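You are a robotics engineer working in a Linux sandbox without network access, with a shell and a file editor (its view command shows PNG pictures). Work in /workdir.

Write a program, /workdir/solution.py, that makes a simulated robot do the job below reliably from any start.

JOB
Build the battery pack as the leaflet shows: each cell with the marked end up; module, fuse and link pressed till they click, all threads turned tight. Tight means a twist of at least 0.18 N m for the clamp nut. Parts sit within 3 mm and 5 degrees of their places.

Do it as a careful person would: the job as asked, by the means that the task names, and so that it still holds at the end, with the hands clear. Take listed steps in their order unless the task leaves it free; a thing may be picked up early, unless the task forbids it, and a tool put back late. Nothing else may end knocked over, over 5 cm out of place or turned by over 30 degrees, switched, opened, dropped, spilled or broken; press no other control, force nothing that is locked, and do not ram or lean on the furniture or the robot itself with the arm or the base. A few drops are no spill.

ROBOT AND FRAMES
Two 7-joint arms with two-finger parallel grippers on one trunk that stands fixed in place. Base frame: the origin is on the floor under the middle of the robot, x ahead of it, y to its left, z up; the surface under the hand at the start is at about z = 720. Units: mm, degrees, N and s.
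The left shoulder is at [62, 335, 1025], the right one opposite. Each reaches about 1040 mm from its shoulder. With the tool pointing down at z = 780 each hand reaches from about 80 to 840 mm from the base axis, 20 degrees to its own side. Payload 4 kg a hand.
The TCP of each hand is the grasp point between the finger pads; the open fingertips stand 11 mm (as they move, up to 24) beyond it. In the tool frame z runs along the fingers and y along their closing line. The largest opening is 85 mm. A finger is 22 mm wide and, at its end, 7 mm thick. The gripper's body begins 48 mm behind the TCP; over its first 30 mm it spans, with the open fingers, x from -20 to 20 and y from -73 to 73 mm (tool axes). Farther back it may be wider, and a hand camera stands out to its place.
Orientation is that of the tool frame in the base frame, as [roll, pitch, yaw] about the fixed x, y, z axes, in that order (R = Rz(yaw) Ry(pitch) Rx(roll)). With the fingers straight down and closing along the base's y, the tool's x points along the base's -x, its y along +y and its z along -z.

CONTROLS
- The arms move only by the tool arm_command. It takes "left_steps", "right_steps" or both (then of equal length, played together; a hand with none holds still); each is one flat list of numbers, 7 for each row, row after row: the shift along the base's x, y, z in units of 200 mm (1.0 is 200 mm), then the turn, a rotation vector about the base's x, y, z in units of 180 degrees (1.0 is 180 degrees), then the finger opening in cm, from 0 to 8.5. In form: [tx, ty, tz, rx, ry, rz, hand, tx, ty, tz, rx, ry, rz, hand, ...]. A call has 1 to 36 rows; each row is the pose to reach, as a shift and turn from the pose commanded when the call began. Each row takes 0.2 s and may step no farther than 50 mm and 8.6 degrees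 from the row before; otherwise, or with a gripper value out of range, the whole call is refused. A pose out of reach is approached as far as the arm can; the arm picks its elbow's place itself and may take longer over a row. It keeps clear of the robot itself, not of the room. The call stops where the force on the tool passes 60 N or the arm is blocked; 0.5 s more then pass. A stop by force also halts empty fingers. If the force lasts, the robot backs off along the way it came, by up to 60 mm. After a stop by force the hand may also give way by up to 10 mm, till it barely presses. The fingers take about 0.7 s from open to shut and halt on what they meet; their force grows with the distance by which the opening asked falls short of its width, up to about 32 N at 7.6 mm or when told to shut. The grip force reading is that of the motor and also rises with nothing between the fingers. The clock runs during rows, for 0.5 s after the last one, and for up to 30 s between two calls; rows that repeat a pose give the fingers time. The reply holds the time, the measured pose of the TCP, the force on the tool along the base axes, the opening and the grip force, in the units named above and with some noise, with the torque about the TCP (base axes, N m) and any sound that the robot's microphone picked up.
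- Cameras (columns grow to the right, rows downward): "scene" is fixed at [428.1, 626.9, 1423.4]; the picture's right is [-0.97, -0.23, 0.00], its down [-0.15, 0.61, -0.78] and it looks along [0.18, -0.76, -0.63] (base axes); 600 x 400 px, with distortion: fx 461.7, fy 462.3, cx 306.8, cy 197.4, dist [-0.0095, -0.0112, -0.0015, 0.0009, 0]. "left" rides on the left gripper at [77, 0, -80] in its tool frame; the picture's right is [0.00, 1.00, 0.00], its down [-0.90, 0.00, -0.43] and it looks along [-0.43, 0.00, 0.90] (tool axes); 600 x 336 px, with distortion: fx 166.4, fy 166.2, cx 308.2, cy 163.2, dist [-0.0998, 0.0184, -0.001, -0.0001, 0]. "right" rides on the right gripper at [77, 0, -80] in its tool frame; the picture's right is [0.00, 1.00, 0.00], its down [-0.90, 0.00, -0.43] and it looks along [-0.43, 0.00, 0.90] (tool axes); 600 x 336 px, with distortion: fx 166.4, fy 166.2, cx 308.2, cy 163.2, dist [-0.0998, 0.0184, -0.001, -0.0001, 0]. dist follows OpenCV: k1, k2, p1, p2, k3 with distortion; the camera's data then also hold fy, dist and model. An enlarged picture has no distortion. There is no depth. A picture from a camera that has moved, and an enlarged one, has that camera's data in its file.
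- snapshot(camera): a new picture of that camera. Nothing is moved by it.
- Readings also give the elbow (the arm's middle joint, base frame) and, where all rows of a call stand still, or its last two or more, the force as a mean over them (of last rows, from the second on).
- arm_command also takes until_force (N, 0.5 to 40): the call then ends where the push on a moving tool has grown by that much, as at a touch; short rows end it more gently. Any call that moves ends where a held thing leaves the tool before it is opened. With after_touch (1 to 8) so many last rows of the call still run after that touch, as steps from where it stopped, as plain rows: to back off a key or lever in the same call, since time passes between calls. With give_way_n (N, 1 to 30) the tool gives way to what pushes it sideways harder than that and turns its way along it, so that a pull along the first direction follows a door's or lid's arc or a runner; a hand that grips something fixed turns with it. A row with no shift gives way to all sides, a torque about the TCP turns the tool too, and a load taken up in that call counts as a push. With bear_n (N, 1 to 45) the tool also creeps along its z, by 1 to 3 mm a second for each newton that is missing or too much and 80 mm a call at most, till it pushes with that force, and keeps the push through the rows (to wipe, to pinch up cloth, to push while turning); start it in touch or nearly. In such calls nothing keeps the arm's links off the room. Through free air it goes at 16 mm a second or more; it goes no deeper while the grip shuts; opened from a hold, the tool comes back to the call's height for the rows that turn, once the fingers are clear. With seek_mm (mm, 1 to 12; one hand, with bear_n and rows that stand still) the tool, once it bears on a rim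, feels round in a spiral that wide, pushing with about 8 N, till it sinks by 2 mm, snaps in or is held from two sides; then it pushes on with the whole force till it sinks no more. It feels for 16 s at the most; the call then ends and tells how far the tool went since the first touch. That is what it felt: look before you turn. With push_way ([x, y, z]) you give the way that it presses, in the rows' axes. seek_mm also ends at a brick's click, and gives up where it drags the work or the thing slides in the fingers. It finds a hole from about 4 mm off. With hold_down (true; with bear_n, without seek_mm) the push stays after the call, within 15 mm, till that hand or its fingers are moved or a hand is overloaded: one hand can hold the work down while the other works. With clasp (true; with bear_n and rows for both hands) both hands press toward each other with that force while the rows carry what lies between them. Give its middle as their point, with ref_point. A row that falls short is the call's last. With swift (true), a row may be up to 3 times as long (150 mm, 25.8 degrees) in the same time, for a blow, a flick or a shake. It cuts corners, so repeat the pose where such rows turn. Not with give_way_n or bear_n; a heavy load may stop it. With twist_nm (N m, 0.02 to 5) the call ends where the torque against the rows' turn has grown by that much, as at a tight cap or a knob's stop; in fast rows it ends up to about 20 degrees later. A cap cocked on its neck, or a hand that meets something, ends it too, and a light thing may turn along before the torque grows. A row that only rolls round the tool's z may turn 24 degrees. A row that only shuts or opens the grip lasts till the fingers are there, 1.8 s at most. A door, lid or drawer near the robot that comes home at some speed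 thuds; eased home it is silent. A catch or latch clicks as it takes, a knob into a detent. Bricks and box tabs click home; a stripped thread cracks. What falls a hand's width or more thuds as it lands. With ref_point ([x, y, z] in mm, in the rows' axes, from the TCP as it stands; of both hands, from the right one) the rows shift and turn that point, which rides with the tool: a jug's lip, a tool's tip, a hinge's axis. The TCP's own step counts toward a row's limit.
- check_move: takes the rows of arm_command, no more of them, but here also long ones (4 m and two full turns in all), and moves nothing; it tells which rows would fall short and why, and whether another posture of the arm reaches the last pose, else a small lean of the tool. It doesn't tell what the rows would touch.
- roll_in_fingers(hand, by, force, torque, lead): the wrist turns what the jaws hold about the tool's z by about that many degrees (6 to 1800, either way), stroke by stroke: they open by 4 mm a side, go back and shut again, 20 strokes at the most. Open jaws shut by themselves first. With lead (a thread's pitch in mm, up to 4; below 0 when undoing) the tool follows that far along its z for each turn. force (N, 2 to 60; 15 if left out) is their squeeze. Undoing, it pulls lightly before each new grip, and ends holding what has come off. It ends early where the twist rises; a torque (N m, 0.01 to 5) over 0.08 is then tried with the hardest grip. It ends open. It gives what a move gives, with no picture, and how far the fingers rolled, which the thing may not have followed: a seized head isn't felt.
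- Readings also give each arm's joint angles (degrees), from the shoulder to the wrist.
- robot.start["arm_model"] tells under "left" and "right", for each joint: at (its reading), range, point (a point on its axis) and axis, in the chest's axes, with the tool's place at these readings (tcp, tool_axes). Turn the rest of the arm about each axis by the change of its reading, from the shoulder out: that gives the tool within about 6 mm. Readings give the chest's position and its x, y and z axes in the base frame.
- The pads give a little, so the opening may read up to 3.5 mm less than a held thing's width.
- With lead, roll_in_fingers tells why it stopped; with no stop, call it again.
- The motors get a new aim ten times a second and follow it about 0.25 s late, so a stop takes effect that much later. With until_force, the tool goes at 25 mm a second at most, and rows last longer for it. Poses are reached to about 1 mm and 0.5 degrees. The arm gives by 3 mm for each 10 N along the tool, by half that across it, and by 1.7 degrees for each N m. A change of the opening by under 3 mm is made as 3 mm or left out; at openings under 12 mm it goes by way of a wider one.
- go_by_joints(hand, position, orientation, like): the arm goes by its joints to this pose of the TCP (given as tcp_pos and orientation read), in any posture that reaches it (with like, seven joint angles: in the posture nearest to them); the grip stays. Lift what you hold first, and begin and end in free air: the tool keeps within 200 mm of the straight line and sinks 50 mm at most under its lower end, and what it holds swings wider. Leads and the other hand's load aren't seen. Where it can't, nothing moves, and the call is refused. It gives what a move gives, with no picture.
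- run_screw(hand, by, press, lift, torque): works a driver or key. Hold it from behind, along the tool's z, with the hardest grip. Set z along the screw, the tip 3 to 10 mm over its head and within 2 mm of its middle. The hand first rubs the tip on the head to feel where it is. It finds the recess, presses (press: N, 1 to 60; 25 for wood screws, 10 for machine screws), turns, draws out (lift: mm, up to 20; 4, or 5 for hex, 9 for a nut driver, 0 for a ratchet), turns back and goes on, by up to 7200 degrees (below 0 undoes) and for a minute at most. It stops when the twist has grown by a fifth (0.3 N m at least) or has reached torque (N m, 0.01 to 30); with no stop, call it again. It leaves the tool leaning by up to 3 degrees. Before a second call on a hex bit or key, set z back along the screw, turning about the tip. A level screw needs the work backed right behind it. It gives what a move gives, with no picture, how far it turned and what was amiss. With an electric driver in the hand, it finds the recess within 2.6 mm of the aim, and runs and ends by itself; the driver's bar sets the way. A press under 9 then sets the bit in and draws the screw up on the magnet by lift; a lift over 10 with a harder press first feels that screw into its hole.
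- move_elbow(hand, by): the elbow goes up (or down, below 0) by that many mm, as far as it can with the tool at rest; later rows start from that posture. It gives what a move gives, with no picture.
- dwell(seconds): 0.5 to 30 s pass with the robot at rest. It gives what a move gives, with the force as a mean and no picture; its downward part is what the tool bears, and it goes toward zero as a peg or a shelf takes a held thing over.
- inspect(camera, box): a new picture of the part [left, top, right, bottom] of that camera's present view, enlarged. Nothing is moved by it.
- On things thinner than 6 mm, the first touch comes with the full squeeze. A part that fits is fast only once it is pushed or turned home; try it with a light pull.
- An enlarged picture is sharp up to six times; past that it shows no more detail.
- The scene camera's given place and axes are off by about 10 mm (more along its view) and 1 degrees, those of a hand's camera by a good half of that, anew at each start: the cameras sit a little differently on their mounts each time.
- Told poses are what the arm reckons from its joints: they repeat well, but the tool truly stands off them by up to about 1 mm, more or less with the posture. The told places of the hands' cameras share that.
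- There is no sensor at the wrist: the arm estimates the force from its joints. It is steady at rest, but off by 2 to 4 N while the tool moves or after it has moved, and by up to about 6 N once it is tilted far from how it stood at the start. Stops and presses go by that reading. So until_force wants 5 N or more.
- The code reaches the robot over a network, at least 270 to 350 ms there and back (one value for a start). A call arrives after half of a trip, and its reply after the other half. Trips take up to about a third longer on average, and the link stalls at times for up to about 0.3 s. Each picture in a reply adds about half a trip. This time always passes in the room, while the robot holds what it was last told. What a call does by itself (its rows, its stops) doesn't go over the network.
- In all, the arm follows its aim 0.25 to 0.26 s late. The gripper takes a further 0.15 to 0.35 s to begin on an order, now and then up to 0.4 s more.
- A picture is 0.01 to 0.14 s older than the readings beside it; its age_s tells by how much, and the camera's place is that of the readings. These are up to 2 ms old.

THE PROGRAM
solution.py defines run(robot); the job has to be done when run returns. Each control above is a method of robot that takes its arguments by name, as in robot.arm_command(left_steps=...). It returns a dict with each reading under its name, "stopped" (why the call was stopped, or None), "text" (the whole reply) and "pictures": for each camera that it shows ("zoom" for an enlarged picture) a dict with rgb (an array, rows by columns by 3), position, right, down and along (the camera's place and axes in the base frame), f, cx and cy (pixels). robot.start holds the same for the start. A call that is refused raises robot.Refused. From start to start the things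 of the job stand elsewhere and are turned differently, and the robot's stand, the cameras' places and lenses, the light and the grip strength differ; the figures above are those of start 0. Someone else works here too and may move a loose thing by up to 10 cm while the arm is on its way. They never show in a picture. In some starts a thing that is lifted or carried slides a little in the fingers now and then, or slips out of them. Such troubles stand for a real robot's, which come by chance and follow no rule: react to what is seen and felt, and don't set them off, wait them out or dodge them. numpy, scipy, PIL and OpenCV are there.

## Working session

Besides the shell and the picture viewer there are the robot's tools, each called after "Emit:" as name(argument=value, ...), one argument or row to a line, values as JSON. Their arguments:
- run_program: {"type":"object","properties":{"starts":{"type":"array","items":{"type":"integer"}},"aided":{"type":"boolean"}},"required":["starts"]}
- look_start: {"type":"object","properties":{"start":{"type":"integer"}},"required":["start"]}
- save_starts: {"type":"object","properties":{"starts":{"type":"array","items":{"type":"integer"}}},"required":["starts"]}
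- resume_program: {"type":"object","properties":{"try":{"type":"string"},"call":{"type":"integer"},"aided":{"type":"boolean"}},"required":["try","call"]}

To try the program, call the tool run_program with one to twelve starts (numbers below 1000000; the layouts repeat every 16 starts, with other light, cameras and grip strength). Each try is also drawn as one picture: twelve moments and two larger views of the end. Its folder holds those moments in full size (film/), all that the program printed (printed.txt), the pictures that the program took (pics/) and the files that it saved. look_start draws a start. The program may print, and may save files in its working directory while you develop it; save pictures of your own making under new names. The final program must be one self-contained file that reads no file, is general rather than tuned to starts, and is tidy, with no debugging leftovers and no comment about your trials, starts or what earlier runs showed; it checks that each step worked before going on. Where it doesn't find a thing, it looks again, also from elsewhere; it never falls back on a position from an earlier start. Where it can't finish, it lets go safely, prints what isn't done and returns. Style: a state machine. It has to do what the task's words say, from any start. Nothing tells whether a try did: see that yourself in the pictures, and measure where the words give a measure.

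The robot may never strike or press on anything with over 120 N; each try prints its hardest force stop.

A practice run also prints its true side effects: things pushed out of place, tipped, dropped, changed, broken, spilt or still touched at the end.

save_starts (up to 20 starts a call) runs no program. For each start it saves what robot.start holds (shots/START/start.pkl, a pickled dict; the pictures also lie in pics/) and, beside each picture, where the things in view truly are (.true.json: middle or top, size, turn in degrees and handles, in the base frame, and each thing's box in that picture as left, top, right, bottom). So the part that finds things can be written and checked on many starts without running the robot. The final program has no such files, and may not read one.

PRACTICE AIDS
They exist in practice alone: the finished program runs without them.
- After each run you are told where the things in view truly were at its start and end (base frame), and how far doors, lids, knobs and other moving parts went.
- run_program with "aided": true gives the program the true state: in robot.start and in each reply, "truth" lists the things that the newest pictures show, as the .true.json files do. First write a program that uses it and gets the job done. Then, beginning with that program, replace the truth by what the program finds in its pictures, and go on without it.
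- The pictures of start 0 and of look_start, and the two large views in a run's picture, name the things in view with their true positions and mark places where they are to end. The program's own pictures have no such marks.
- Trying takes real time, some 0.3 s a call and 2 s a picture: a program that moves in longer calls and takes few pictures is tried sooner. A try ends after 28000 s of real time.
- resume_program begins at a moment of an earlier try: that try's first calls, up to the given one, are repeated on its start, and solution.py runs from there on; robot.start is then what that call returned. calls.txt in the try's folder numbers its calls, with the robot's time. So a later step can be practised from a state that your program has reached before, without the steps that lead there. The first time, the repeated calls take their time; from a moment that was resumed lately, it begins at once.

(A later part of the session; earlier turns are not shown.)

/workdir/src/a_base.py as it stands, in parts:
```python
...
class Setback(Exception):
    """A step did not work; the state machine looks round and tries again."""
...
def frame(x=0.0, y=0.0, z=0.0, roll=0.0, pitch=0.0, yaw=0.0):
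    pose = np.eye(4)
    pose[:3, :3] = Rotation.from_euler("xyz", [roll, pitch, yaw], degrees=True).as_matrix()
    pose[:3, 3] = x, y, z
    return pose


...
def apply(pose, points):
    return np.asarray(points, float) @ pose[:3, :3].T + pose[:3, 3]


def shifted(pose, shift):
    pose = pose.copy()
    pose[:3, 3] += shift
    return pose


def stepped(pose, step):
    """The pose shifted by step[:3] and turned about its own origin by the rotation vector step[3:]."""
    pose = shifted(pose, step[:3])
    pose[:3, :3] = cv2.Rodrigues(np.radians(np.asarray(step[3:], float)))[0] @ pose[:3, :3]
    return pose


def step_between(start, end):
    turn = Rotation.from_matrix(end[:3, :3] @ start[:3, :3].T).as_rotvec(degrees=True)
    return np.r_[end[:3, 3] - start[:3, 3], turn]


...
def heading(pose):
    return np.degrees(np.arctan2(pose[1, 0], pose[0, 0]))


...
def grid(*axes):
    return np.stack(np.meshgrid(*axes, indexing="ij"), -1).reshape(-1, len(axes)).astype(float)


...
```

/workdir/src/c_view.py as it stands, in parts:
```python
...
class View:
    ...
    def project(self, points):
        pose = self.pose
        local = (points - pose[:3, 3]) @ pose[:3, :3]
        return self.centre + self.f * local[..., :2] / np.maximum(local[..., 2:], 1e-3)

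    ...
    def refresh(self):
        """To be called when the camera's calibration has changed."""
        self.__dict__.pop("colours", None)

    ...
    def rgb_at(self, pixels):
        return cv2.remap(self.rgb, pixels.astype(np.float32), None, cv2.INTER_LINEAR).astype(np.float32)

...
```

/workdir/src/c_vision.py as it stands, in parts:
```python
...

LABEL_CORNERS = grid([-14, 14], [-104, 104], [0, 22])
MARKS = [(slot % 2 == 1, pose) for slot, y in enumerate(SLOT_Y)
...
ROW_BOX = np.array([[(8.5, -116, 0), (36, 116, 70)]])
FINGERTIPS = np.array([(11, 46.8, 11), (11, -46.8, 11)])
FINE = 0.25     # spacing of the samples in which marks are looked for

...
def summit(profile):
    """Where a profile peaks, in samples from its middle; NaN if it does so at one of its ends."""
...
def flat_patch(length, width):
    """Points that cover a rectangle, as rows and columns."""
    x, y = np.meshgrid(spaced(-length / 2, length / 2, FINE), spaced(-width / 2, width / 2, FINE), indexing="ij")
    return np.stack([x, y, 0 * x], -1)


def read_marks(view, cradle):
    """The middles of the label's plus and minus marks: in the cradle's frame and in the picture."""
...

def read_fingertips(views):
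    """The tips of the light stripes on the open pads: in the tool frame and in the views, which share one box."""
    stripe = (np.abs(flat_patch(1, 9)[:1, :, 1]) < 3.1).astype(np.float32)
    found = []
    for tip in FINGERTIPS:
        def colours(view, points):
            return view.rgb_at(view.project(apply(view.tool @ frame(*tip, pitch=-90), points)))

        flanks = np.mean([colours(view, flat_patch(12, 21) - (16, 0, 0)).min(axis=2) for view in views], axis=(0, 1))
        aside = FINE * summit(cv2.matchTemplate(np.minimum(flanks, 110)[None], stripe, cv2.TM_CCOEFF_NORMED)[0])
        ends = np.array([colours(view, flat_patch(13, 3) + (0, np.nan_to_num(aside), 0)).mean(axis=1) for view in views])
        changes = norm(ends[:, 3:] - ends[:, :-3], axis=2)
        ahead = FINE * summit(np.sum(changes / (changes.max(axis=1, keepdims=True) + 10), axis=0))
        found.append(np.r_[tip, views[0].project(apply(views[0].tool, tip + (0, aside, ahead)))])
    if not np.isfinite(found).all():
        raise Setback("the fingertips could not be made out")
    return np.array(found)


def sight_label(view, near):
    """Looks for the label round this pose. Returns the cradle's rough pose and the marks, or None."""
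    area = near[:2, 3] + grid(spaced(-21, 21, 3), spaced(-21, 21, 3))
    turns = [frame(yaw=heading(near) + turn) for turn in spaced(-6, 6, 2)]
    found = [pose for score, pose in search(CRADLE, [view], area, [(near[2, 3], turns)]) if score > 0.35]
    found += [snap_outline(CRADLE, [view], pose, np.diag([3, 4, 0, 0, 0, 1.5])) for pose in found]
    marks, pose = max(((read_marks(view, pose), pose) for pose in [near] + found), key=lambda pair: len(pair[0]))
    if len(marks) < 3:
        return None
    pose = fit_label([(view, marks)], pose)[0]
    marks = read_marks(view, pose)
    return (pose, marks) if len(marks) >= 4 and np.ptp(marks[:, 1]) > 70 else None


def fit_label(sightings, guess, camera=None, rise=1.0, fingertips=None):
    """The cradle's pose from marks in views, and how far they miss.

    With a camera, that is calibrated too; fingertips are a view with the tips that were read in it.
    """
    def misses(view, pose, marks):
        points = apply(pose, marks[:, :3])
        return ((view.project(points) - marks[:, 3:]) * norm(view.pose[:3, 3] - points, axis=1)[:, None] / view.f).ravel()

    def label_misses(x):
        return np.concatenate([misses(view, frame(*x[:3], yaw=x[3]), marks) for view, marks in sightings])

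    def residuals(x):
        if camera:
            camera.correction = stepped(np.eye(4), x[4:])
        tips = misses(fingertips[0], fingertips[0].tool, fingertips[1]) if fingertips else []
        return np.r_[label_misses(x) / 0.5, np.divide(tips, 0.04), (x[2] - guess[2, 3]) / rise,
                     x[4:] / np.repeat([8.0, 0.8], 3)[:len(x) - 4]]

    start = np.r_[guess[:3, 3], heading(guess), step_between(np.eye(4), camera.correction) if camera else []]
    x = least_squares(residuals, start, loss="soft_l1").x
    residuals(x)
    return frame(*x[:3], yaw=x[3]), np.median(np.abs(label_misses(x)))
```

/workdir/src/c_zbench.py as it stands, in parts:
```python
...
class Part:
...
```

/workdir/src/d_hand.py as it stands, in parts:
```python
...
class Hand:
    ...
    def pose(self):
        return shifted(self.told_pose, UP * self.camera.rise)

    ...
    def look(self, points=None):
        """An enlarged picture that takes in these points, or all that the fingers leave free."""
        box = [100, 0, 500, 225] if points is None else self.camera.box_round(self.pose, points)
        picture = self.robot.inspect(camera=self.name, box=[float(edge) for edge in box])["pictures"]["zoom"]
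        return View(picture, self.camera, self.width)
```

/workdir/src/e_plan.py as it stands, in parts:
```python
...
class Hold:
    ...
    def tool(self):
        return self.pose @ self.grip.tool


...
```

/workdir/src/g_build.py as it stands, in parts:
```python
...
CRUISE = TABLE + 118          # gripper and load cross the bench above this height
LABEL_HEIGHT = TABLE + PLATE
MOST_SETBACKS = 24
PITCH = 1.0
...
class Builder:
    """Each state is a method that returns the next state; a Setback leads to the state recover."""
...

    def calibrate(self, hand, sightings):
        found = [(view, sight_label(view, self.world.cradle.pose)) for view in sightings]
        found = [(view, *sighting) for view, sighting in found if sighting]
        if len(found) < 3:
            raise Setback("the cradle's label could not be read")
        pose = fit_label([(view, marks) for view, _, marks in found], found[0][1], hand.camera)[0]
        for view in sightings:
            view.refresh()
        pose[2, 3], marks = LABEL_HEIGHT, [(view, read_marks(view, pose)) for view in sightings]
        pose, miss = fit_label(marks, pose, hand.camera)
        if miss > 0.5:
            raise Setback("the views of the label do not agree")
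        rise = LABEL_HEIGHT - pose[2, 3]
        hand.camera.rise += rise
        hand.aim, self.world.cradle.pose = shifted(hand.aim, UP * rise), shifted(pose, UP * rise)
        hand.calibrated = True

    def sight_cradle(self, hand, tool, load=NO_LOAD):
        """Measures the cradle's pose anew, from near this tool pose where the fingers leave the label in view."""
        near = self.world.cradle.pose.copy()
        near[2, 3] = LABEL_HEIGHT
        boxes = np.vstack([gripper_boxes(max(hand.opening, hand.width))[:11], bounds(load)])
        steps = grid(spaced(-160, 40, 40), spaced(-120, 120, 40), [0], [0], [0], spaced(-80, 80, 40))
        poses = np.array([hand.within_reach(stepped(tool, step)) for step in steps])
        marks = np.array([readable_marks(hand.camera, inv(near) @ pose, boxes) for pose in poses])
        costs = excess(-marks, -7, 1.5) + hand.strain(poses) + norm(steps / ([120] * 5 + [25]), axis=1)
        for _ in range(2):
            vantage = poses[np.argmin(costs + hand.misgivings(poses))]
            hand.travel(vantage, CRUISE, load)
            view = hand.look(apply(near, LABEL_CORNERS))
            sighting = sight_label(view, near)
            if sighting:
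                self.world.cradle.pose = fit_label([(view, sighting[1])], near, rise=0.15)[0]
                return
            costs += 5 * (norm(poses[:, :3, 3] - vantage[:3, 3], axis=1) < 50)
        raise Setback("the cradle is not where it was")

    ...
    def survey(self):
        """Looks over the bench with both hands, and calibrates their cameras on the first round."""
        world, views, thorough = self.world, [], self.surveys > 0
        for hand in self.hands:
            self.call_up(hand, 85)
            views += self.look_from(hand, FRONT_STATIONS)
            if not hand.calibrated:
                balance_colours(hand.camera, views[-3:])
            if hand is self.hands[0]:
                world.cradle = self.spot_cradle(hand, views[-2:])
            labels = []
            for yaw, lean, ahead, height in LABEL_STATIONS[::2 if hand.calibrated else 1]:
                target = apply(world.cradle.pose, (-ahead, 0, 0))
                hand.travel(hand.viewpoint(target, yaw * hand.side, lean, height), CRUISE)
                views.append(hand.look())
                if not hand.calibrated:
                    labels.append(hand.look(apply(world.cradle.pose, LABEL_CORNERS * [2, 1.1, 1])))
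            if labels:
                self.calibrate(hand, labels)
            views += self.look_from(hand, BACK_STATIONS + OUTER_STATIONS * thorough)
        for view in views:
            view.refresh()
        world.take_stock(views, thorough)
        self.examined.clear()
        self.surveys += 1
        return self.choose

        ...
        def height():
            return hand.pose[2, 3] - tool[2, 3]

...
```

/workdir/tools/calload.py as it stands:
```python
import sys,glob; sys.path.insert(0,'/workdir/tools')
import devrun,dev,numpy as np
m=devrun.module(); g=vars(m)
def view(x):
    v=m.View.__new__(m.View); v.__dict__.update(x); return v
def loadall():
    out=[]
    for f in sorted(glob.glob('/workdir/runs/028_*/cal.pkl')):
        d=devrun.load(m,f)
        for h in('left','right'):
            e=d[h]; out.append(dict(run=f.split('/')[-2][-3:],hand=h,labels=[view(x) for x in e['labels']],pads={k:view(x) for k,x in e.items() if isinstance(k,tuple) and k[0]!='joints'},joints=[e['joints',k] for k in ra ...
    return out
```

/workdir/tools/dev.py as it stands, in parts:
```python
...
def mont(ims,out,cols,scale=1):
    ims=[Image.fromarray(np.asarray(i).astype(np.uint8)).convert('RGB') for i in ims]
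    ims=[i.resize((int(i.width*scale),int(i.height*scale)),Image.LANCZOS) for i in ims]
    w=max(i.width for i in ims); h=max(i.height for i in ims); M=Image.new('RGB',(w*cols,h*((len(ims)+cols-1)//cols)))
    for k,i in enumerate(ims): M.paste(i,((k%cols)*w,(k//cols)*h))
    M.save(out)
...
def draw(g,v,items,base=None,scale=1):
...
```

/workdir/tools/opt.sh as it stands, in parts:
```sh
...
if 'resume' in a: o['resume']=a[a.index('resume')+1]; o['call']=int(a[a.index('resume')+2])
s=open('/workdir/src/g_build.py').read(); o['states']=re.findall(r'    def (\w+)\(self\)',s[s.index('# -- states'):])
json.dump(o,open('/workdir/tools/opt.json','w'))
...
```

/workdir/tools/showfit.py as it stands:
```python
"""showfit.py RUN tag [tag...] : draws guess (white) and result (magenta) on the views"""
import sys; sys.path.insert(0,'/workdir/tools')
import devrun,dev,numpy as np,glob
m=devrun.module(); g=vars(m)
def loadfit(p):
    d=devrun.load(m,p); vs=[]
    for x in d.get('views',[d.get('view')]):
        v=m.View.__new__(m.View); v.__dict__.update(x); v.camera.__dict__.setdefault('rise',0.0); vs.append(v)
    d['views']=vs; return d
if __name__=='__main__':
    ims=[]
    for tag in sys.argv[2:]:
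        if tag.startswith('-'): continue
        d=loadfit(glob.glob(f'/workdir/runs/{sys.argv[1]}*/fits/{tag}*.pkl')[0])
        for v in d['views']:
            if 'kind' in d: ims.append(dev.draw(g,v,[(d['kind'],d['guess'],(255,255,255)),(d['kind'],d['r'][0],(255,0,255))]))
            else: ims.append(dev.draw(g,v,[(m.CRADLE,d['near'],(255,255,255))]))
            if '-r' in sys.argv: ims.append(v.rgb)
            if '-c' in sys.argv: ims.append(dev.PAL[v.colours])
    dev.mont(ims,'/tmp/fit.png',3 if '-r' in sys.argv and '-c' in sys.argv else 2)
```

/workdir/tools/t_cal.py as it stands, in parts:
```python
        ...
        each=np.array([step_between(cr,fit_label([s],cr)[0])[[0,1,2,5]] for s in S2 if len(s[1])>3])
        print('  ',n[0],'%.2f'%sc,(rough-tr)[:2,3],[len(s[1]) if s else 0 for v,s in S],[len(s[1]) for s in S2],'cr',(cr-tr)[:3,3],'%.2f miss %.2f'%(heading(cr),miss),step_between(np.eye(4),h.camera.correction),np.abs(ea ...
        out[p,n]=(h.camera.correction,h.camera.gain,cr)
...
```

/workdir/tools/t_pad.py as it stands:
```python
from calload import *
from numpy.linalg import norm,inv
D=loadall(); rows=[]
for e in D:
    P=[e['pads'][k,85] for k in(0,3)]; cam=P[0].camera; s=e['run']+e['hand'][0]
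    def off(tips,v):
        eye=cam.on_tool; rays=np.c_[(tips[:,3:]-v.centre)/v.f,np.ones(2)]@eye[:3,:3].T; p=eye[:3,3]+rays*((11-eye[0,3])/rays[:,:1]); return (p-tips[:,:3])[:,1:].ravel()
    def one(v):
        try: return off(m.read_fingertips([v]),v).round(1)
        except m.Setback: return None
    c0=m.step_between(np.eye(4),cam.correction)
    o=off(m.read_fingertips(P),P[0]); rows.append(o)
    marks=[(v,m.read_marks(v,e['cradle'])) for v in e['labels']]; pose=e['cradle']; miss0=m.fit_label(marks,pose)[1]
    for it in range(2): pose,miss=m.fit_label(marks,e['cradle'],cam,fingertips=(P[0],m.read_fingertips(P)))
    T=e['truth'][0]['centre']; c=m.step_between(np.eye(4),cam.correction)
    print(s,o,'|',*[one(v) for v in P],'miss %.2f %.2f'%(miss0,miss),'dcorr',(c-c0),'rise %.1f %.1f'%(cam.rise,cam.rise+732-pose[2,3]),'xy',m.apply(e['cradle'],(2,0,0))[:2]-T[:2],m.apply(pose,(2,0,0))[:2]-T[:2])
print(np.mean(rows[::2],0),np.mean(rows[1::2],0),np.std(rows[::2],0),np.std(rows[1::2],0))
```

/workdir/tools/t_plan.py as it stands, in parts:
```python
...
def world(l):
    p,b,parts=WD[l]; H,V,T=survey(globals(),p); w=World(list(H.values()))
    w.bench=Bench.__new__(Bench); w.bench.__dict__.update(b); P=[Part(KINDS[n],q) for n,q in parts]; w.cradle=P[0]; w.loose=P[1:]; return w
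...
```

View /tmp/fit.png

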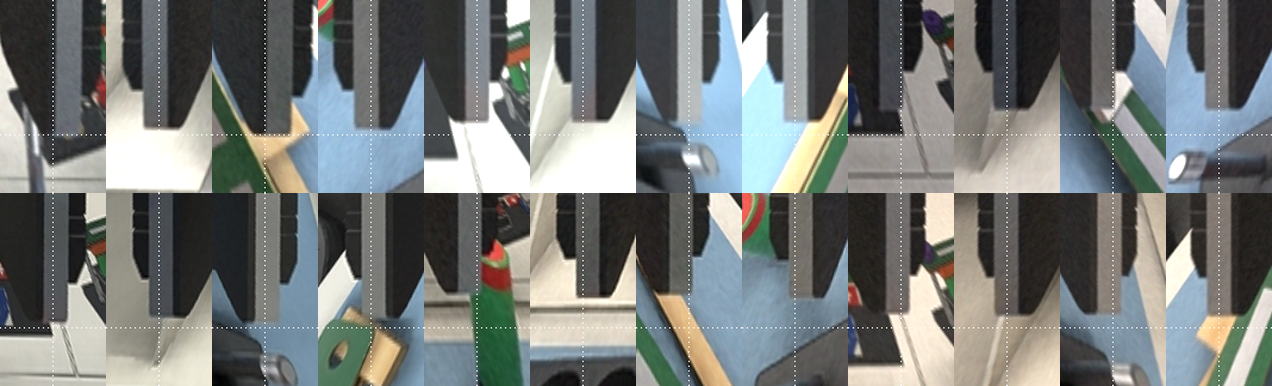

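```bash
cd /workdir; sed -i 's/FINGERTIPS = np.array(\[(11, 46.8, 11), (11, -46.8, 11)\])/FINGERTIPS = np.array([(11, 46.8, 9), (11, -46.8, 9)])/; s/flat_patch(13, 3)/flat_patch(17, 3)/; s/flat_patch(12, 21) - (16, 0, 0)/flat_patch(12, 21) - (17, 0, 0)/' src/c_vision.py; cd tools; ./py t_pad.py | sed 's/  */ /g; s/\[ /[/g'
```

```text
336l [3.24 2.36 -0.95 0.81] | [-0. 5. 0.1 0. ] [0.2 -0.2 -0.1 -0. ] miss 0.27 0.26 dcorr [0.01 3.48 2.64 0.83 -0.18 0.64] rise -1.6 -0.5 xy [0.81 1. ] [0.95 0.62]
336r [0.04 -0.39 0.12 -0.6 ] | [0.1 -0. 0.1 -0. ] None miss 0.04 0.05 dcorr [0.17 -0.21 0.45 -0.01 -0.05 0.09] rise 0.6 0.8 xy [-0.35 0.38] [-0.32 0.37]
339l [-1.82 -3.35 -0.29 -3.19] | [0. 5.4 -0.1 0. ] [0. -0.1 -0. -0. ] miss 0.05 0.20 dcorr [2.69 -3.01 1.24 -0.59 -0.63 0.06] rise -1.1 -0.2 xy [1.39 -0.96] [1.48 -0.86]
339r [0.31 0.81 0.85 -0.12] | [0. 0.1 -0.7 -0.1] [-0.1 6.9 0.1 0.1] miss 0.08 0.13 dcorr [0.06 -0.04 -0.73 -0.06 -0.12 0.36] rise 0.9 0.7 xy [0.67 -0.06] [0.53 -0.24]
341l [-1.26 -4.9 0.7 -4.21] | [0.1 1.3 -0.2 0. ] [-0. 0.1 0.1 -0.1] miss 0.06 0.20 dcorr [0.31 -4.01 1.24 -0.73 -0.08 -0.22] rise -1.2 -0.4 xy [1.52 -0.2 ] [1.63 0. ]
341r [-0.91 -0.88 -0.14 -0.45] | [0.1 -0. -0.1 -0.1] [-0.1 -0. -0.1 0. ] miss 0.09 0.08 dcorr [0.37 -0.74 -0.16 -0.17 -0.05 -0.14] rise 0.3 0.4 xy [0.62 -0.34] [0.6 -0.28]
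342l [-0.55 -3.58 0.28 -3.74] | [0.1 1.9 -0.7 -0. ] [0.1 -0. -0.1 -0.1] miss 0.04 0.17 dcorr [0.42 -3.6 1.01 -0.7 -0.1 0.05] rise -1.6 -1.0 xy [2.23 -0.05] [2.2 -0.02]
342r [-1.49 -0.68 -0.09 -0.7 ] | [0. 0.1 -0.4 -0. ] [0. -0.4 -0. -0. ] miss 0.04 0.07 dcorr [1.73 -0.96 -0.52 -0.22 -0.42 0.11] rise 0.6 0.5 xy [0.34 -0.7 ] [0.31 -0.79]
345l [-0.55 -3.96 0.07 -4.22] | [0.1 0.1 -0. -0. ] [0.1 -0. -0.1 0. ] miss 0.14 0.31 dcorr [0.95 -2.84 2.66 -0.43 -0.27 0.15] rise -1.0 0.2 xy [1.08 0.56] [1.19 0.45]
345r [-1. 3.43 0.16 -0.73] | [0.2 -0.6 -0.1 -0.1] [0.7 0.2 0.1 0.1] miss 0.06 0.45 dcorr [7.5 1.09 -2.19 0.11 -2.15 2.41] rise 0.4 -0.2 xy [0.61 -1.17] [-0.08 -1.88]
348l [1.33 -1.01 0.56 -0.9 ] | [0.1 7.9 -0.7 0. ] [0.1 -0.1 -0. -0.4] miss 0.04 0.16 dcorr [-1.59 -0.09 1.61 0.09 0.34 -0.08] rise -1.2 -0.6 xy [-1.17 0.57] [-1.03 0.64]
348r [0.95 0.82 -0.02 1.08] | [0.1 0.1 -0.1 -0. ] None miss 0.07 0.09 dcorr [-1.2 1.1 0.22 0.22 0.31 -0.17] rise 0.5 0.5 xy [-0.45 0.25] [-0.33 0.3 ]
350l [-0.02 0.12 -1.7 0.34] | [0.1 -0.1 -0.3 -0. ] [-0.2 0.3 0.1 0. ] miss 0.08 0.19 dcorr [1.65 1.09 1.43 0.3 -0.4 -0. ] rise -0.5 -0.1 xy [-1.06 -0.93] [-0.83 -0.92]
350r [0.27 0.76 0.6 -0.07] | [0.1 0. -0.4 -0.3] [-0. 6.4 0.2 0.1] miss 0.07 0.13 dcorr [-0.05 -0.15 -0.88 -0.08 -0.08 0.31] rise 0.8 0.5 xy [0.34 -1.42] [0.21 -1.59]
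351l [1.01 0.73 -1.69 -0.45] | [0.1 0. -0.7 -0. ] [0.1 0. -0. -0. ] miss 0.10 0.20 dcorr [2.68 1.27 2.09 0.39 -0.81 0.62] rise -1.6 -0.8 xy [-1.85 -1.33] [-1.55 -1.65]
351r [1.17 1.51 -0.16 0.25] | [0.1 0.1 -0. 0.2] [0. 7.8 0. 1.5] miss 0.06 0.12 dcorr [0.54 1.06 0.31 0.26 -0.24 0.47] rise 1.0 1.1 xy [-1.03 0.25] [-1. 0.04]
[0.17 -1.7 -0.38 -1.94] [-0.08 0.67 0.16 -0.17] [1.52 2.44 0.9 1.98] [0.9 1.31 0.35 0.57]
```

```bash
cd /workdir; python3 - <<'E'
p='src/c_vision.py'; s=open(p).read()
s=s.replace('''        changes = norm(ends[:, 3:] - ends[:, :-3], axis=2)
        ahead = FINE * summit(np.sum(changes / (changes.max(axis=1, keepdims=True) + 10), axis=0))
''','''        changes = norm(ends[:, 3:] - ends[:, :-3], axis=2).max(axis=0)
        changes[np.argmax(changes > 0.3 * changes.max()) + 6:] = 0
        ahead = FINE * summit(changes)
''')
open(p,'w').write(s)
E
cd tools; cat > t_pad.py <<'E'
from calload import *
from numpy.linalg import norm,inv
from scipy.optimize import least_squares
D=loadall(); rows=[]
for e in D:
    P=[e['pads'][k,85] for k in(0,3)]; cam=P[0].camera; s=e['run']+e['hand'][0]
    def off(tips,v):
        eye=cam.on_tool; rays=np.c_[(tips[:,3:]-v.centre)/v.f,np.ones(2)]@eye[:3,:3].T; p=eye[:3,3]+rays*((11-eye[0,3])/rays[:,:1]); return (p-tips[:,:3])[:,1:].ravel()
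    c0=m.step_between(np.eye(4),cam.correction)
    o=off(m.read_fingertips(P),P[0])
    marks=[(v,m.read_marks(v,e['cradle'])) for v in e['labels']]
    for it in range(2): pose,miss=m.fit_label(marks,e['cradle'],cam,fingertips=(P[0],m.read_fingertips(P)))
    tips=m.read_fingertips(P); c1=m.step_between(np.eye(4),cam.correction); cam.rise0=cam.rise
    def misses(view,pose,marks):
        points=m.apply(pose,marks[:,:3]); return ((view.project(points)-marks[:,3:])*norm(view.pose[:3,3]-points,axis=1)[:,None]/view.f).ravel()
    def lab(x): return np.concatenate([misses(v,m.stepped(m.frame(*x[:3],yaw=x[3]),x[10+6*k:16+6*k]),mk) for k,(v,mk) in enumerate(marks)])
    def res(x):
        cam.correction=m.stepped(np.eye(4),x[4:10])
        return np.r_[lab(x)/0.08,misses(P[0],P[0].tool,tips)/0.1,(x[2]-732-cam.rise)/0.6,x[4:10]/np.repeat([8,.5],3),x[10:]/np.tile(np.repeat([.6,.1],3),5)]
    x=least_squares(res,np.r_[pose[:3,3],m.heading(pose),c1,np.zeros(30)],loss='soft_l1').x; res(x)
    print(s,o.round(1),'rot',c0[3:],c1[3:],x[7:10],'miss %.2f'%np.median(abs(lab(x))),'rise %.1f'%(cam.rise+732-x[2]),'nuis',x[10:].reshape(5,6).std(0))
    rows.append(np.r_[c0[3:],c1[3:],x[7:10]])
rows=np.array(rows); print(rows[::2].mean(0),rows[::2].std(0)); print(rows[1::2].mean(0),rows[1::2].std(0))
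E
./py t_pad.py | sed 's/  */ /g; s/\[ /[/g'
```

```text
336l [3.2 2.3 -1. 0.8] rot [-0.95 0.24 -0.38] [-0.11 0.12 0.18] [-0.57 -0.02 0.31] miss 0.01 rise -0.1 nuis [0.98 0.65 0.64 0.08 0. 0.03]
336r [0. -0.4 0.1 -0.6] rot [-0.3 0.23 0.05] [-0.31 0.18 0.14] [-0.31 0.09 0.16] miss 0.01 rise 0.9 nuis [0.08 0.21 0.13 0.02 0.01 0.01]
339l [-1.8 -3.4 -0.3 -3.2] rot [0.82 0.41 -0.26] [0.23 -0.19 -0.24] [0.58 0.08 -0.31] miss 0.01 rise 0.3 nuis [0.63 0.67 0.27 0.05 0.01 0.04]
339r [0.3 0.8 0.8 -0.2] rot [0.06 -0.19 -0.91] [0.01 -0.35 -0.52] [0.14 -0.24 -0.54] miss 0.01 rise 0.4 nuis [0.29 0.34 0.15 0.04 0.03 0.01]
341l [-1.3 -4.8 0.7 -4.2] rot [-0.36 -0.2 -0.01] [-1.09 -0.29 -0.21] [-0.59 -0.06 -0.32] miss 0.01 rise 0.1 nuis [0.97 0.78 0.5 0.05 0. 0.03]
341r [-0.9 -0.9 -0.1 -0.4] rot [-0.6 0.19 0.01] [-0.77 0.14 -0.14] [-0.56 0.21 -0.13] miss 0.01 rise 0.3 nuis [0.38 0.24 0.22 0.02 0.02 0.02]
342l [-0.6 -3.6 0.3 -3.7] rot [-0.03 -0.3 -0.16] [-0.73 -0.41 -0.1 ] [-0.26 -0.43 -0.11] miss 0.01 rise -0.0 nuis [0.77 0.6 0.3 0.05 0. 0.02]
342r [-1.5 -0.6 -0.1 -0.7] rot [0.11 -0.44 -0. ] [-0.1 -0.89 0.16] [0.04 -0.67 0.11] miss 0.02 rise 0.3 nuis [0.38 0.35 0.16 0.01 0.02 0.02]
345l [-0.5 -4. 0.1 -4.2] rot [-0.25 0.71 0.27] [-0.68 0.4 0.46] [-0.19 0.59 0.35] miss 0.01 rise 1.6 nuis [0.85 1.16 0.46 0.04 0.01 0.03]
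345r [-1. -1.2 0.2 -0.8] rot [-0.35 0.09 -0.58] [-0.62 0.01 -0.73] [-0.41 0.14 -0.68] miss 0.01 rise 0.4 nuis [0.51 0.25 0.22 0.02 0.01 0.01]
348l [1.3 -1.1 0.6 -0.9] rot [-0.42 -0.2 0.03] [-0.33 0.17 -0.08] [-0.44 -0.16 -0.02] miss 0.01 rise 0.3 nuis [0.4 0.51 0.16 0.03 0.03 0.01]
348r [0.9 0.9 -0. 1.1] rot [-0.14 -0.25 0.13] [0.09 0.05 -0.04] [-0.02 -0.19 0.02] miss 0.01 rise 0.4 nuis [0.33 0.32 0.13 0.03 0.01 0.02]
350l [-0. -0. -1.7 0.4] rot [0.24 -0.34 -0.06] [0.54 -0.7 -0.11] [0.38 -0.46 -0.17] miss 0.01 rise 0.6 nuis [0.56 0.48 0.15 0.04 0.01 0.02]
350r [0.3 0.8 0.6 -0.3] rot [0.07 0.04 -0.79] [-0.02 -0.18 -0.31] [-0.05 -0.08 -0.34] miss 0.01 rise 0.3 nuis [0.07 0.34 0.25 0.03 0.02 0.01]
351l [1. 0.7 -1.7 -0.4] rot [0.06 0.04 -0.8 ] [0.44 -0.76 -0.18] [0.32 -0.2 -0.32] miss 0.01 rise 0.0 nuis [0.54 1.04 0.12 0.04 0.02 0.02]
351r [1.2 1.6 -0.2 0.5] rot [-0.47 0.08 -0.27] [-0.2 -0.1 0.13] [-0.32 0.03 0.09] miss 0.02 rise 0.9 nuis [0.24 0.26 0.2 0.01 0.01 0.01]
[-0.11 0.04 -0.17 -0.21 -0.21 -0.04 -0.09 -0.08 -0.07] [0.49 0.35 0.3 0.56 0.39 0.22 0.43 0.31 0.26]
[-0.2 -0.03 -0.29 -0.24 -0.14 -0.16 -0.19 -0.09 -0.16] [0.25 0.22 0.38 0.29 0.33 0.31 0.23 0.26 0.3 ]
```

```bash
cd /workdir; python3 - <<'E'
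p='src/c_vision.py'; s=open(p).read()
a=s.index('def fit_label(')
s=s[:a]+'''def misses(view, pose, marks):
    """How far the marks of a thing at this pose lie from where they were read, in units of their accuracy."""
    points = apply(pose, marks[:, :3])
    scale = norm(view.pose[:3, 3] - points, axis=1)[:, None] / view.f
    return ((view.project(points) - marks[:, 3:]) * scale).ravel() / 0.08


def fit_label(view, marks, guess, rise=0.7):
    """The cradle's pose from the marks in one view; rise tells how far the guess may be off in height."""
    def residuals(x):
        return np.r_[misses(view, frame(*x[:3], yaw=x[3]), marks), (x[2] - guess[2, 3]) / rise]

    x = least_squares(residuals, np.r_[guess[:3, 3], heading(guess)], loss="soft_l1").x
    return frame(*x[:3], yaw=x[3])


def fit_camera(camera, sightings, guess, tip_views=()):
    """Corrects the camera's place by views of the label, in each of which the arm is a little off, and of the
    fingertips. Returns the cradle's pose."""
    tips = read_fingertips(tip_views) if tip_views else None
    spread = np.repeat([8, 0.5] + [0.6, 0.1] * len(sightings), 3)

    def residuals(x):
        pose, steps = frame(*x[:3], yaw=x[3]), x[4:].reshape(-1, 6)
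        camera.correction = stepped(np.eye(4), steps[0])
        seen = [misses(view, stepped(pose, step), marks) for (view, marks), step in zip(sightings, steps[1:])]
        seen += [misses(view, view.tool, tips) for view in tip_views[:1]]
        return np.r_[np.concatenate(seen), (x[2] - LABEL_HEIGHT) / 0.7, x[4:] / spread]

    start = np.r_[guess[:2, 3], LABEL_HEIGHT, heading(guess), step_between(np.eye(4), camera.correction)]
    x = least_squares(residuals, np.r_[start, np.zeros(6 * len(sightings))], loss="soft_l1").x
    left = np.abs(residuals(x))
    if np.median(left) > 2 or left[-len(spread):].max() > 6:
        raise Setback("the views of the label do not agree")
    return frame(*x[:3], yaw=x[3])
'''
s=s.replace("pose = fit_label([(view, marks)], pose)[0]","pose = fit_label(view, marks, pose, rise=10)")
s=s.replace('''LABEL_CORNERS = grid''','''LABEL_HEIGHT = TABLE + PLATE
LABEL_CORNERS = grid''')
s=s.replace('''FINE = 0.25 ''','''ROUND_FINGERTIPS = grid([11], [-68, 68], [-28, 28])
FINE = 0.25 ''')
open(p,'w').write(s)
p='src/g_build.py'; s=open(p).read()
s=s.replace("LABEL_HEIGHT = TABLE + PLATE\n","")
a=s.index('    def calibrate('); b=s.index('    def sight_cradle(')
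s=s[:a]+'''    def calibrate(self, hand, label_views, tip_views):
        """Finds where the hand's camera truly sits, and how much higher the arm stands than it reckons."""
        camera, pose = hand.camera, self.world.cradle.pose
        for tips in ([], tip_views, tip_views):
            found = [(view, sight_label(view, pose)) for view in label_views]
            found = [(view, sighting[1]) for view, sighting in found if sighting]
            if len(found) < 3:
                raise Setback("the cradle's label could not be read")
            pose = fit_camera(camera, found, pose, tips)
            for view in label_views:
                view.refresh()
        rise = LABEL_HEIGHT - pose[2, 3]
        camera.rise += rise
        hand.aim, self.world.cradle.pose = shifted(hand.aim, UP * rise), shifted(pose, UP * rise)
        hand.calibrated = True

'''+s[b:]
s=s.replace("fit_label([(view, sighting[1])], near, rise=0.15)[0]","fit_label(view, sighting[1], near)")
s=s.replace('''            labels = []
''','''            labels, tips = [], []
''').replace('''LABEL_CORNERS * [2, 1.1, 1])))
            if labels:
                self.calibrate(hand, labels)''','''LABEL_CORNERS * [2, 1.1, 1])))
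                    tips.append(hand.look(apply(hand.pose, ROUND_FINGERTIPS)))
            if labels:
                self.calibrate(hand, labels, tips)''')
open(p,'w').write(s)
E
cd tools; cat > t_pad.py <<'E'
from calload import *
import time,types
D=loadall()
for e in D:
    P=[e['pads'][k,85] for k in(0,3)]; cam=P[0].camera; s=e['run']+e['hand'][0]; c0=m.step_between(np.eye(4),cam.correction)
    cam.correction=np.eye(4); cam.rise=0
    b=m.Builder.__new__(m.Builder); b.world=types.SimpleNamespace(cradle=m.Part(m.CRADLE,e['near'])); h=types.SimpleNamespace(camera=cam,aim=np.eye(4))
    t=time.time(); b.calibrate(h,e['labels'],P)
    print(s,c0,m.step_between(np.eye(4),cam.correction),'rise %.1f'%cam.rise,'%.1fs'%(time.time()-t),[len(m.sight_label(v,b.world.cradle.pose)[1]) for v in e['labels']],np.array([m.step_between(b.world.cradle.pose,m.fit_label(v,m.sight_label(v,b.world.cradle.pose)[1],b.world.cradle.pose))[:3] for v in e['labels']]).std(0))
E
./py t_pad.py | sed 's/  */ /g; s/\[ /[/g'
```

```text
336l [-1.61 -9.41 -7.08 -0.95 0.24 -0.38] [-1.45 -6.79 -3.91 -0.56 -0.01 0.28] rise -0.0 3.6s [16, 16, 8, 8, 8] [1.08 0.72 0.68]
336r [0.44 2.98 -2.48 -0.3 0.23 0.05] [0.78 2.76 -2.04 -0.31 0.09 0.16] rise 1.0 3.4s [16, 16, 8, 8, 13] [0.07 0.24 0.14]
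339l [2.86 -3.61 -6.12 0.82 0.41 -0.26] [4.8 -5.98 -5.17 0.57 0.09 -0.31] rise 0.1 3.5s [16, 16, 8, 8, 8] [0.69 0.69 0.27]
339r [1.62 1.72 5.69 0.06 -0.19 -0.91] [1.56 1.89 4.9 0.13 -0.24 -0.54] rise 0.3 4.1s [16, 16, 8, 8, 14] [0.31 0.36 0.16]
341l [-4.31 -0.12 -9.22 -0.36 -0.2 -0.01] [-4.75 -3.26 -8.96 -0.61 -0.06 -0.29] rise -0.1 4.4s [16, 16, 9, 8, 8] [1.09 0.8 0.49]
341r [-0.95 1.38 11.06 -0.6 0.19 0.01] [-0.7 1. 10.81 -0.57 0.21 -0.14] rise 0.2 4.5s [16, 16, 8, 8, 15] [0.46 0.25 0.22]
342l [2.64 -4.45 -10.91 -0.03 -0.3 -0.16] [3.16 -7.07 -10.02 -0.26 -0.43 -0.1 ] rise -0.2 4.3s [16, 16, 8, 8, 8] [0.85 0.59 0.29]
342r [1.2 -0.78 8.57 0.11 -0.44 -0. ] [2.59 -1.45 7.93 0.04 -0.67 0.12] rise 0.3 4.1s [16, 16, 8, 8, 13] [0.41 0.38 0.15]
345l [-0.6 -0.85 -2.32 -0.25 0.71 0.27] [-2. -3.69 1.31 -0.34 1.04 -0.68] rise 2.9 4.2s [16, 16, 8, 8, 8] [0.88 1.22 0.45]
345r [3.75 -5.82 -11.03 -0.35 0.09 -0.58] [3.91 -6.7 -11.38 -0.42 0.15 -0.72] rise 0.3 4.4s [16, 16, 8, 8, 8] [0.57 0.3 0.19]
348l [-6.77 3.52 5.23 -0.42 -0.2 0.03] [-7.82 3.25 6.97 -0.44 -0.15 -0.03] rise 0.3 4.5s [16, 16, 8, 8, 16] [0.44 0.56 0.15]
348r [-3.52 -1.76 -10.19 -0.14 -0.25 0.13] [-4.23 -0.86 -9.95 -0.01 -0.16 0.01] rise 0.4 4.2s [16, 16, 8, 8, 10] [0.33 0.35 0.11]
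350l [-0.63 -4.31 -4.79 0.24 -0.34 -0.06] [0.34 -3.56 -3.23 0.38 -0.46 -0.17] rise 0.6 4.4s [16, 16, 8, 8, 8] [0.62 0.54 0.14]
350r [-3.63 -1.35 -6.01 0.07 0.04 -0.79] [-3.5 -1.69 -6.81 -0.06 -0.08 -0.34] rise 0.3 4.3s [16, 16, 8, 8, 12] [0.05 0.33 0.24]
351l [-3.65 -2.76 4.11 0.06 0.04 -0.8 ] [-2.19 -1.67 6.41 0.32 -0.2 -0.32] rise 0.1 4.2s [16, 16, 8, 8, 13] [0.59 1.11 0.12]
351r [-5.69 2.26 -2.71 -0.47 0.08 -0.27] [-5.57 3.17 -2.34 -0.32 0.01 0.12] rise 1.0 4.6s [16, 16, 8, 8, 16] [0.28 0.29 0.2 ]
```

```bash
cd /workdir/tools; cat > /tmp/r.py <<'E'
from calload import *
import time,types
D=loadall(); rf=m.read_fingertips; ims=[]
def spy(P):
    tips=rf(P); v=P[0]; eye=v.camera.on_tool; rays=np.c_[(tips[:,3:]-v.centre)/v.f,np.ones(2)]@eye[:3,:3].T; p=eye[:3,3]+rays*((11-eye[0,3])/rays[:,:1]); print((p-tips[:,:3])[:,1:].ravel(),end='')
    if e['run']=='345' and e['hand']=='left':
      for v in P:
        for tip in m.FINGERTIPS:
            im=np.clip(v.rgb_at(v.project(m.apply(v.tool@m.frame(*tip,pitch=-90),m.flat_patch(40,22)-(8,0,0))))*1.5,0,255).copy()
            im[112,::4]=255; im[::4,44]=255
            ims.append(im)
    return tips
m.read_fingertips=spy
for e in D[::2]:
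    P=[e['pads'][k,85] for k in(0,3)]; cam=P[0].camera; s=e['run']+e['hand'][0]
    cam.correction=np.eye(4); cam.rise=0
    b=m.Builder.__new__(m.Builder); b.world=types.SimpleNamespace(cradle=m.Part(m.CRADLE,e['near'])); h=types.SimpleNamespace(camera=cam,aim=np.eye(4))
    b.calibrate(h,e['labels'],P); print(s)
dev.mont(ims,'/tmp/fit.png',8,1.4)
E
./py /tmp/r.py
```

```text
[ 0.53  0.39 -1.2   1.72][ 0.01 -0.    0.02  0.08]336l
[-1.93 -2.83  0.3  -2.41][ 0.1   0.03 -0.08  0.02]339l
[-1.43 -4.09  0.61 -3.79][-0.63  0.02  0.66 -0.06]341l
[-1.4  -2.81  1.   -2.69][ 0.09  0.01 -0.07 -0.06]342l
[-1.08 -4.38  0.47 -4.51][-0.4  -2.88  0.38 -0.11]345l
[ 1.62  0.11  0.52 -0.08][-0.01 -0.03  0.02  0.03]348l
[ 0.05  0.09 -1.32  0.27][-0.05 -0.01  0.03  0.02]350l
[-0.42  0.44 -1.77  0.09][-0.01  0.01  0.05 -0.02]351l
```

View /tmp/fit.png

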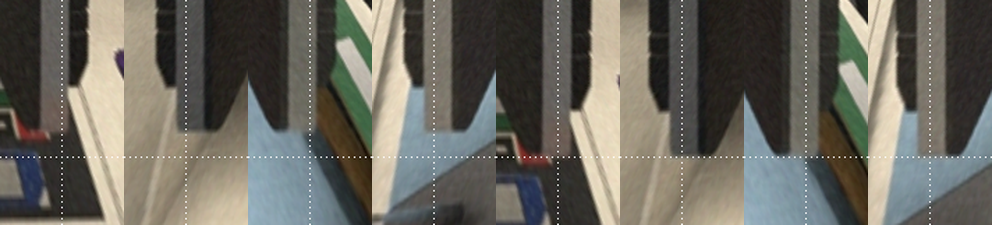

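```bash
cd /workdir; python3 - <<'E'
p='src/c_vision.py'; s=open(p).read()
a=s.index('def read_fingertips('); b=s.index('def sight_label(')
s=s[:a]+'''def read_fingertips(views):
    """The tips of the light stripes on the open pads: in the tool frame and in the first of the views."""
    def colours(tip, patch):
        return np.array([view.rgb_at(view.project(apply(view.tool @ frame(*tip, pitch=-90), patch))) for view in views])

    stripe, asides, changes = (np.abs(flat_patch(1, 9)[:1, :, 1]) < 3.1).astype(np.float32), [], []
    for tip in FINGERTIPS:
        flanks = np.minimum(colours(tip, flat_patch(12, 21) - (17, 0, 0)).min(axis=3).mean(axis=(0, 1)), 110)
        asides.append(FINE * summit(cv2.matchTemplate(flanks[None], stripe, cv2.TM_CCOEFF_NORMED)[0]))
        ends = colours(tip, flat_patch(17, 3) + (0, np.nan_to_num(asides[-1]), 0)).mean(axis=2)
        changes.append(norm(ends[:, 3:] - ends[:, :-3], axis=2).max(axis=0))
    first = np.argmax(np.max(changes, axis=0) > 0.4 * np.max(changes))
    near = np.abs(np.arange(len(changes[0])) - first - 2) < 7
    steps = np.array([(0, aside, FINE * summit(change * near)) for aside, change in zip(asides, changes)])
    if not np.isfinite(steps).all():
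        raise Setback("the fingertips could not be made out")
    return np.c_[FINGERTIPS, views[0].project(apply(views[0].tool, FINGERTIPS + steps))]


'''+s[b:]
open(p,'w').write(s)
E
cd tools; sed -i 's/D\[::2\]/D/' /tmp/r.py; ./py /tmp/r.py
```

```text
[ 0.53  0.39 -1.2   1.72][ 0.01 -0.    0.02  0.08]336l
[ 0.29 -0.65  0.14 -0.85][-0.    0.05 -0.07  0.04]336r
[-1.93 -2.83  0.3  -2.41][ 0.1   0.03 -0.08  0.02]339l
[-0.73 -0.75  0.22 -0.95][ 0.02  0.   -0.03 -0.04]339r
[-1.43 -4.09  0.61 -3.79][-0.63  0.02  0.66 -0.06]341l
[-1.12 -1.4   0.39 -1.12][ 0.09 -0.01 -0.12  0.01]341r
[-1.4  -2.81  1.   -2.69][ 0.09  0.01 -0.07 -0.06]342l
[-1.2  -0.96 -0.02 -1.09][ 0.04 -0.02 -0.05 -0.02]342r
[-1.08 -4.38  0.47 -4.51][-0.4   0.13  0.38 -0.11]345l
[-1.41  0.02 -0.13 -0.94][ 0.05  0.03 -0.11 -0.11]345r
[ 1.62  0.11  0.52 -0.08][-0.01 -0.03  0.02  0.03]348l
[0.99 0.48 0.33 0.32][-0.   -0.01 -0.03 -0.01]348r
[ 0.05  0.09 -1.32  0.27][-0.05 -0.01  0.03  0.02]350l
[-0.19  0.34 -0.59  0.4 ][ 0.01  0.03  0.14 -0.04]350r
[-0.42  0.44 -1.77  0.09][-0.01  0.01  0.05 -0.02]351l
[ 0.32  0.28 -0.7   1.29][-0.03 -0.04 -0.02  0.04]351r
```

```bash
cd /workdir; sed -i 's/FINGERTIPS = np.array(\[(11, 46.8, 9), (11, -46.8, 9)\])/FINGERTIPS = np.array([(11, 46.7, 8.6), (11, -46.7, 8.6)])/' src/c_vision.py; sed -i 's/for tips in (\[\], tip_views, tip_views):/for tips in [[]] + [tip_views] * 3:/' src/g_build.py; cd tools; cat > /tmp/r.py <<'E'
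from showfit import *
ims=[]
for run,tag in (('327','176_o9'),('327','689_o38'),('325','379_o13'),('333','299_o21'),('328','536_o31')):
    d=loadfit(glob.glob(f'/workdir/runs/027_start{run}/fits/{tag}*.pkl')[0]); v=d['views'][0]
    ims+=[dev.draw(g,v,[(d['kind'],d['r'][0],(255,0,255))]),dev.PAL[v.colours]]
    print(v.camera.gain)
dev.mont(ims,'/tmp/fit.png',2,0.8)
E
./py /tmp/r.py
```

```text
[1.15 1.25 1.34]
[1.15 1.25 1.34]
[1.29 1.36 1.38]
[1.31 1.36 1.4 ]
[1.24 1.32 1.38]
```

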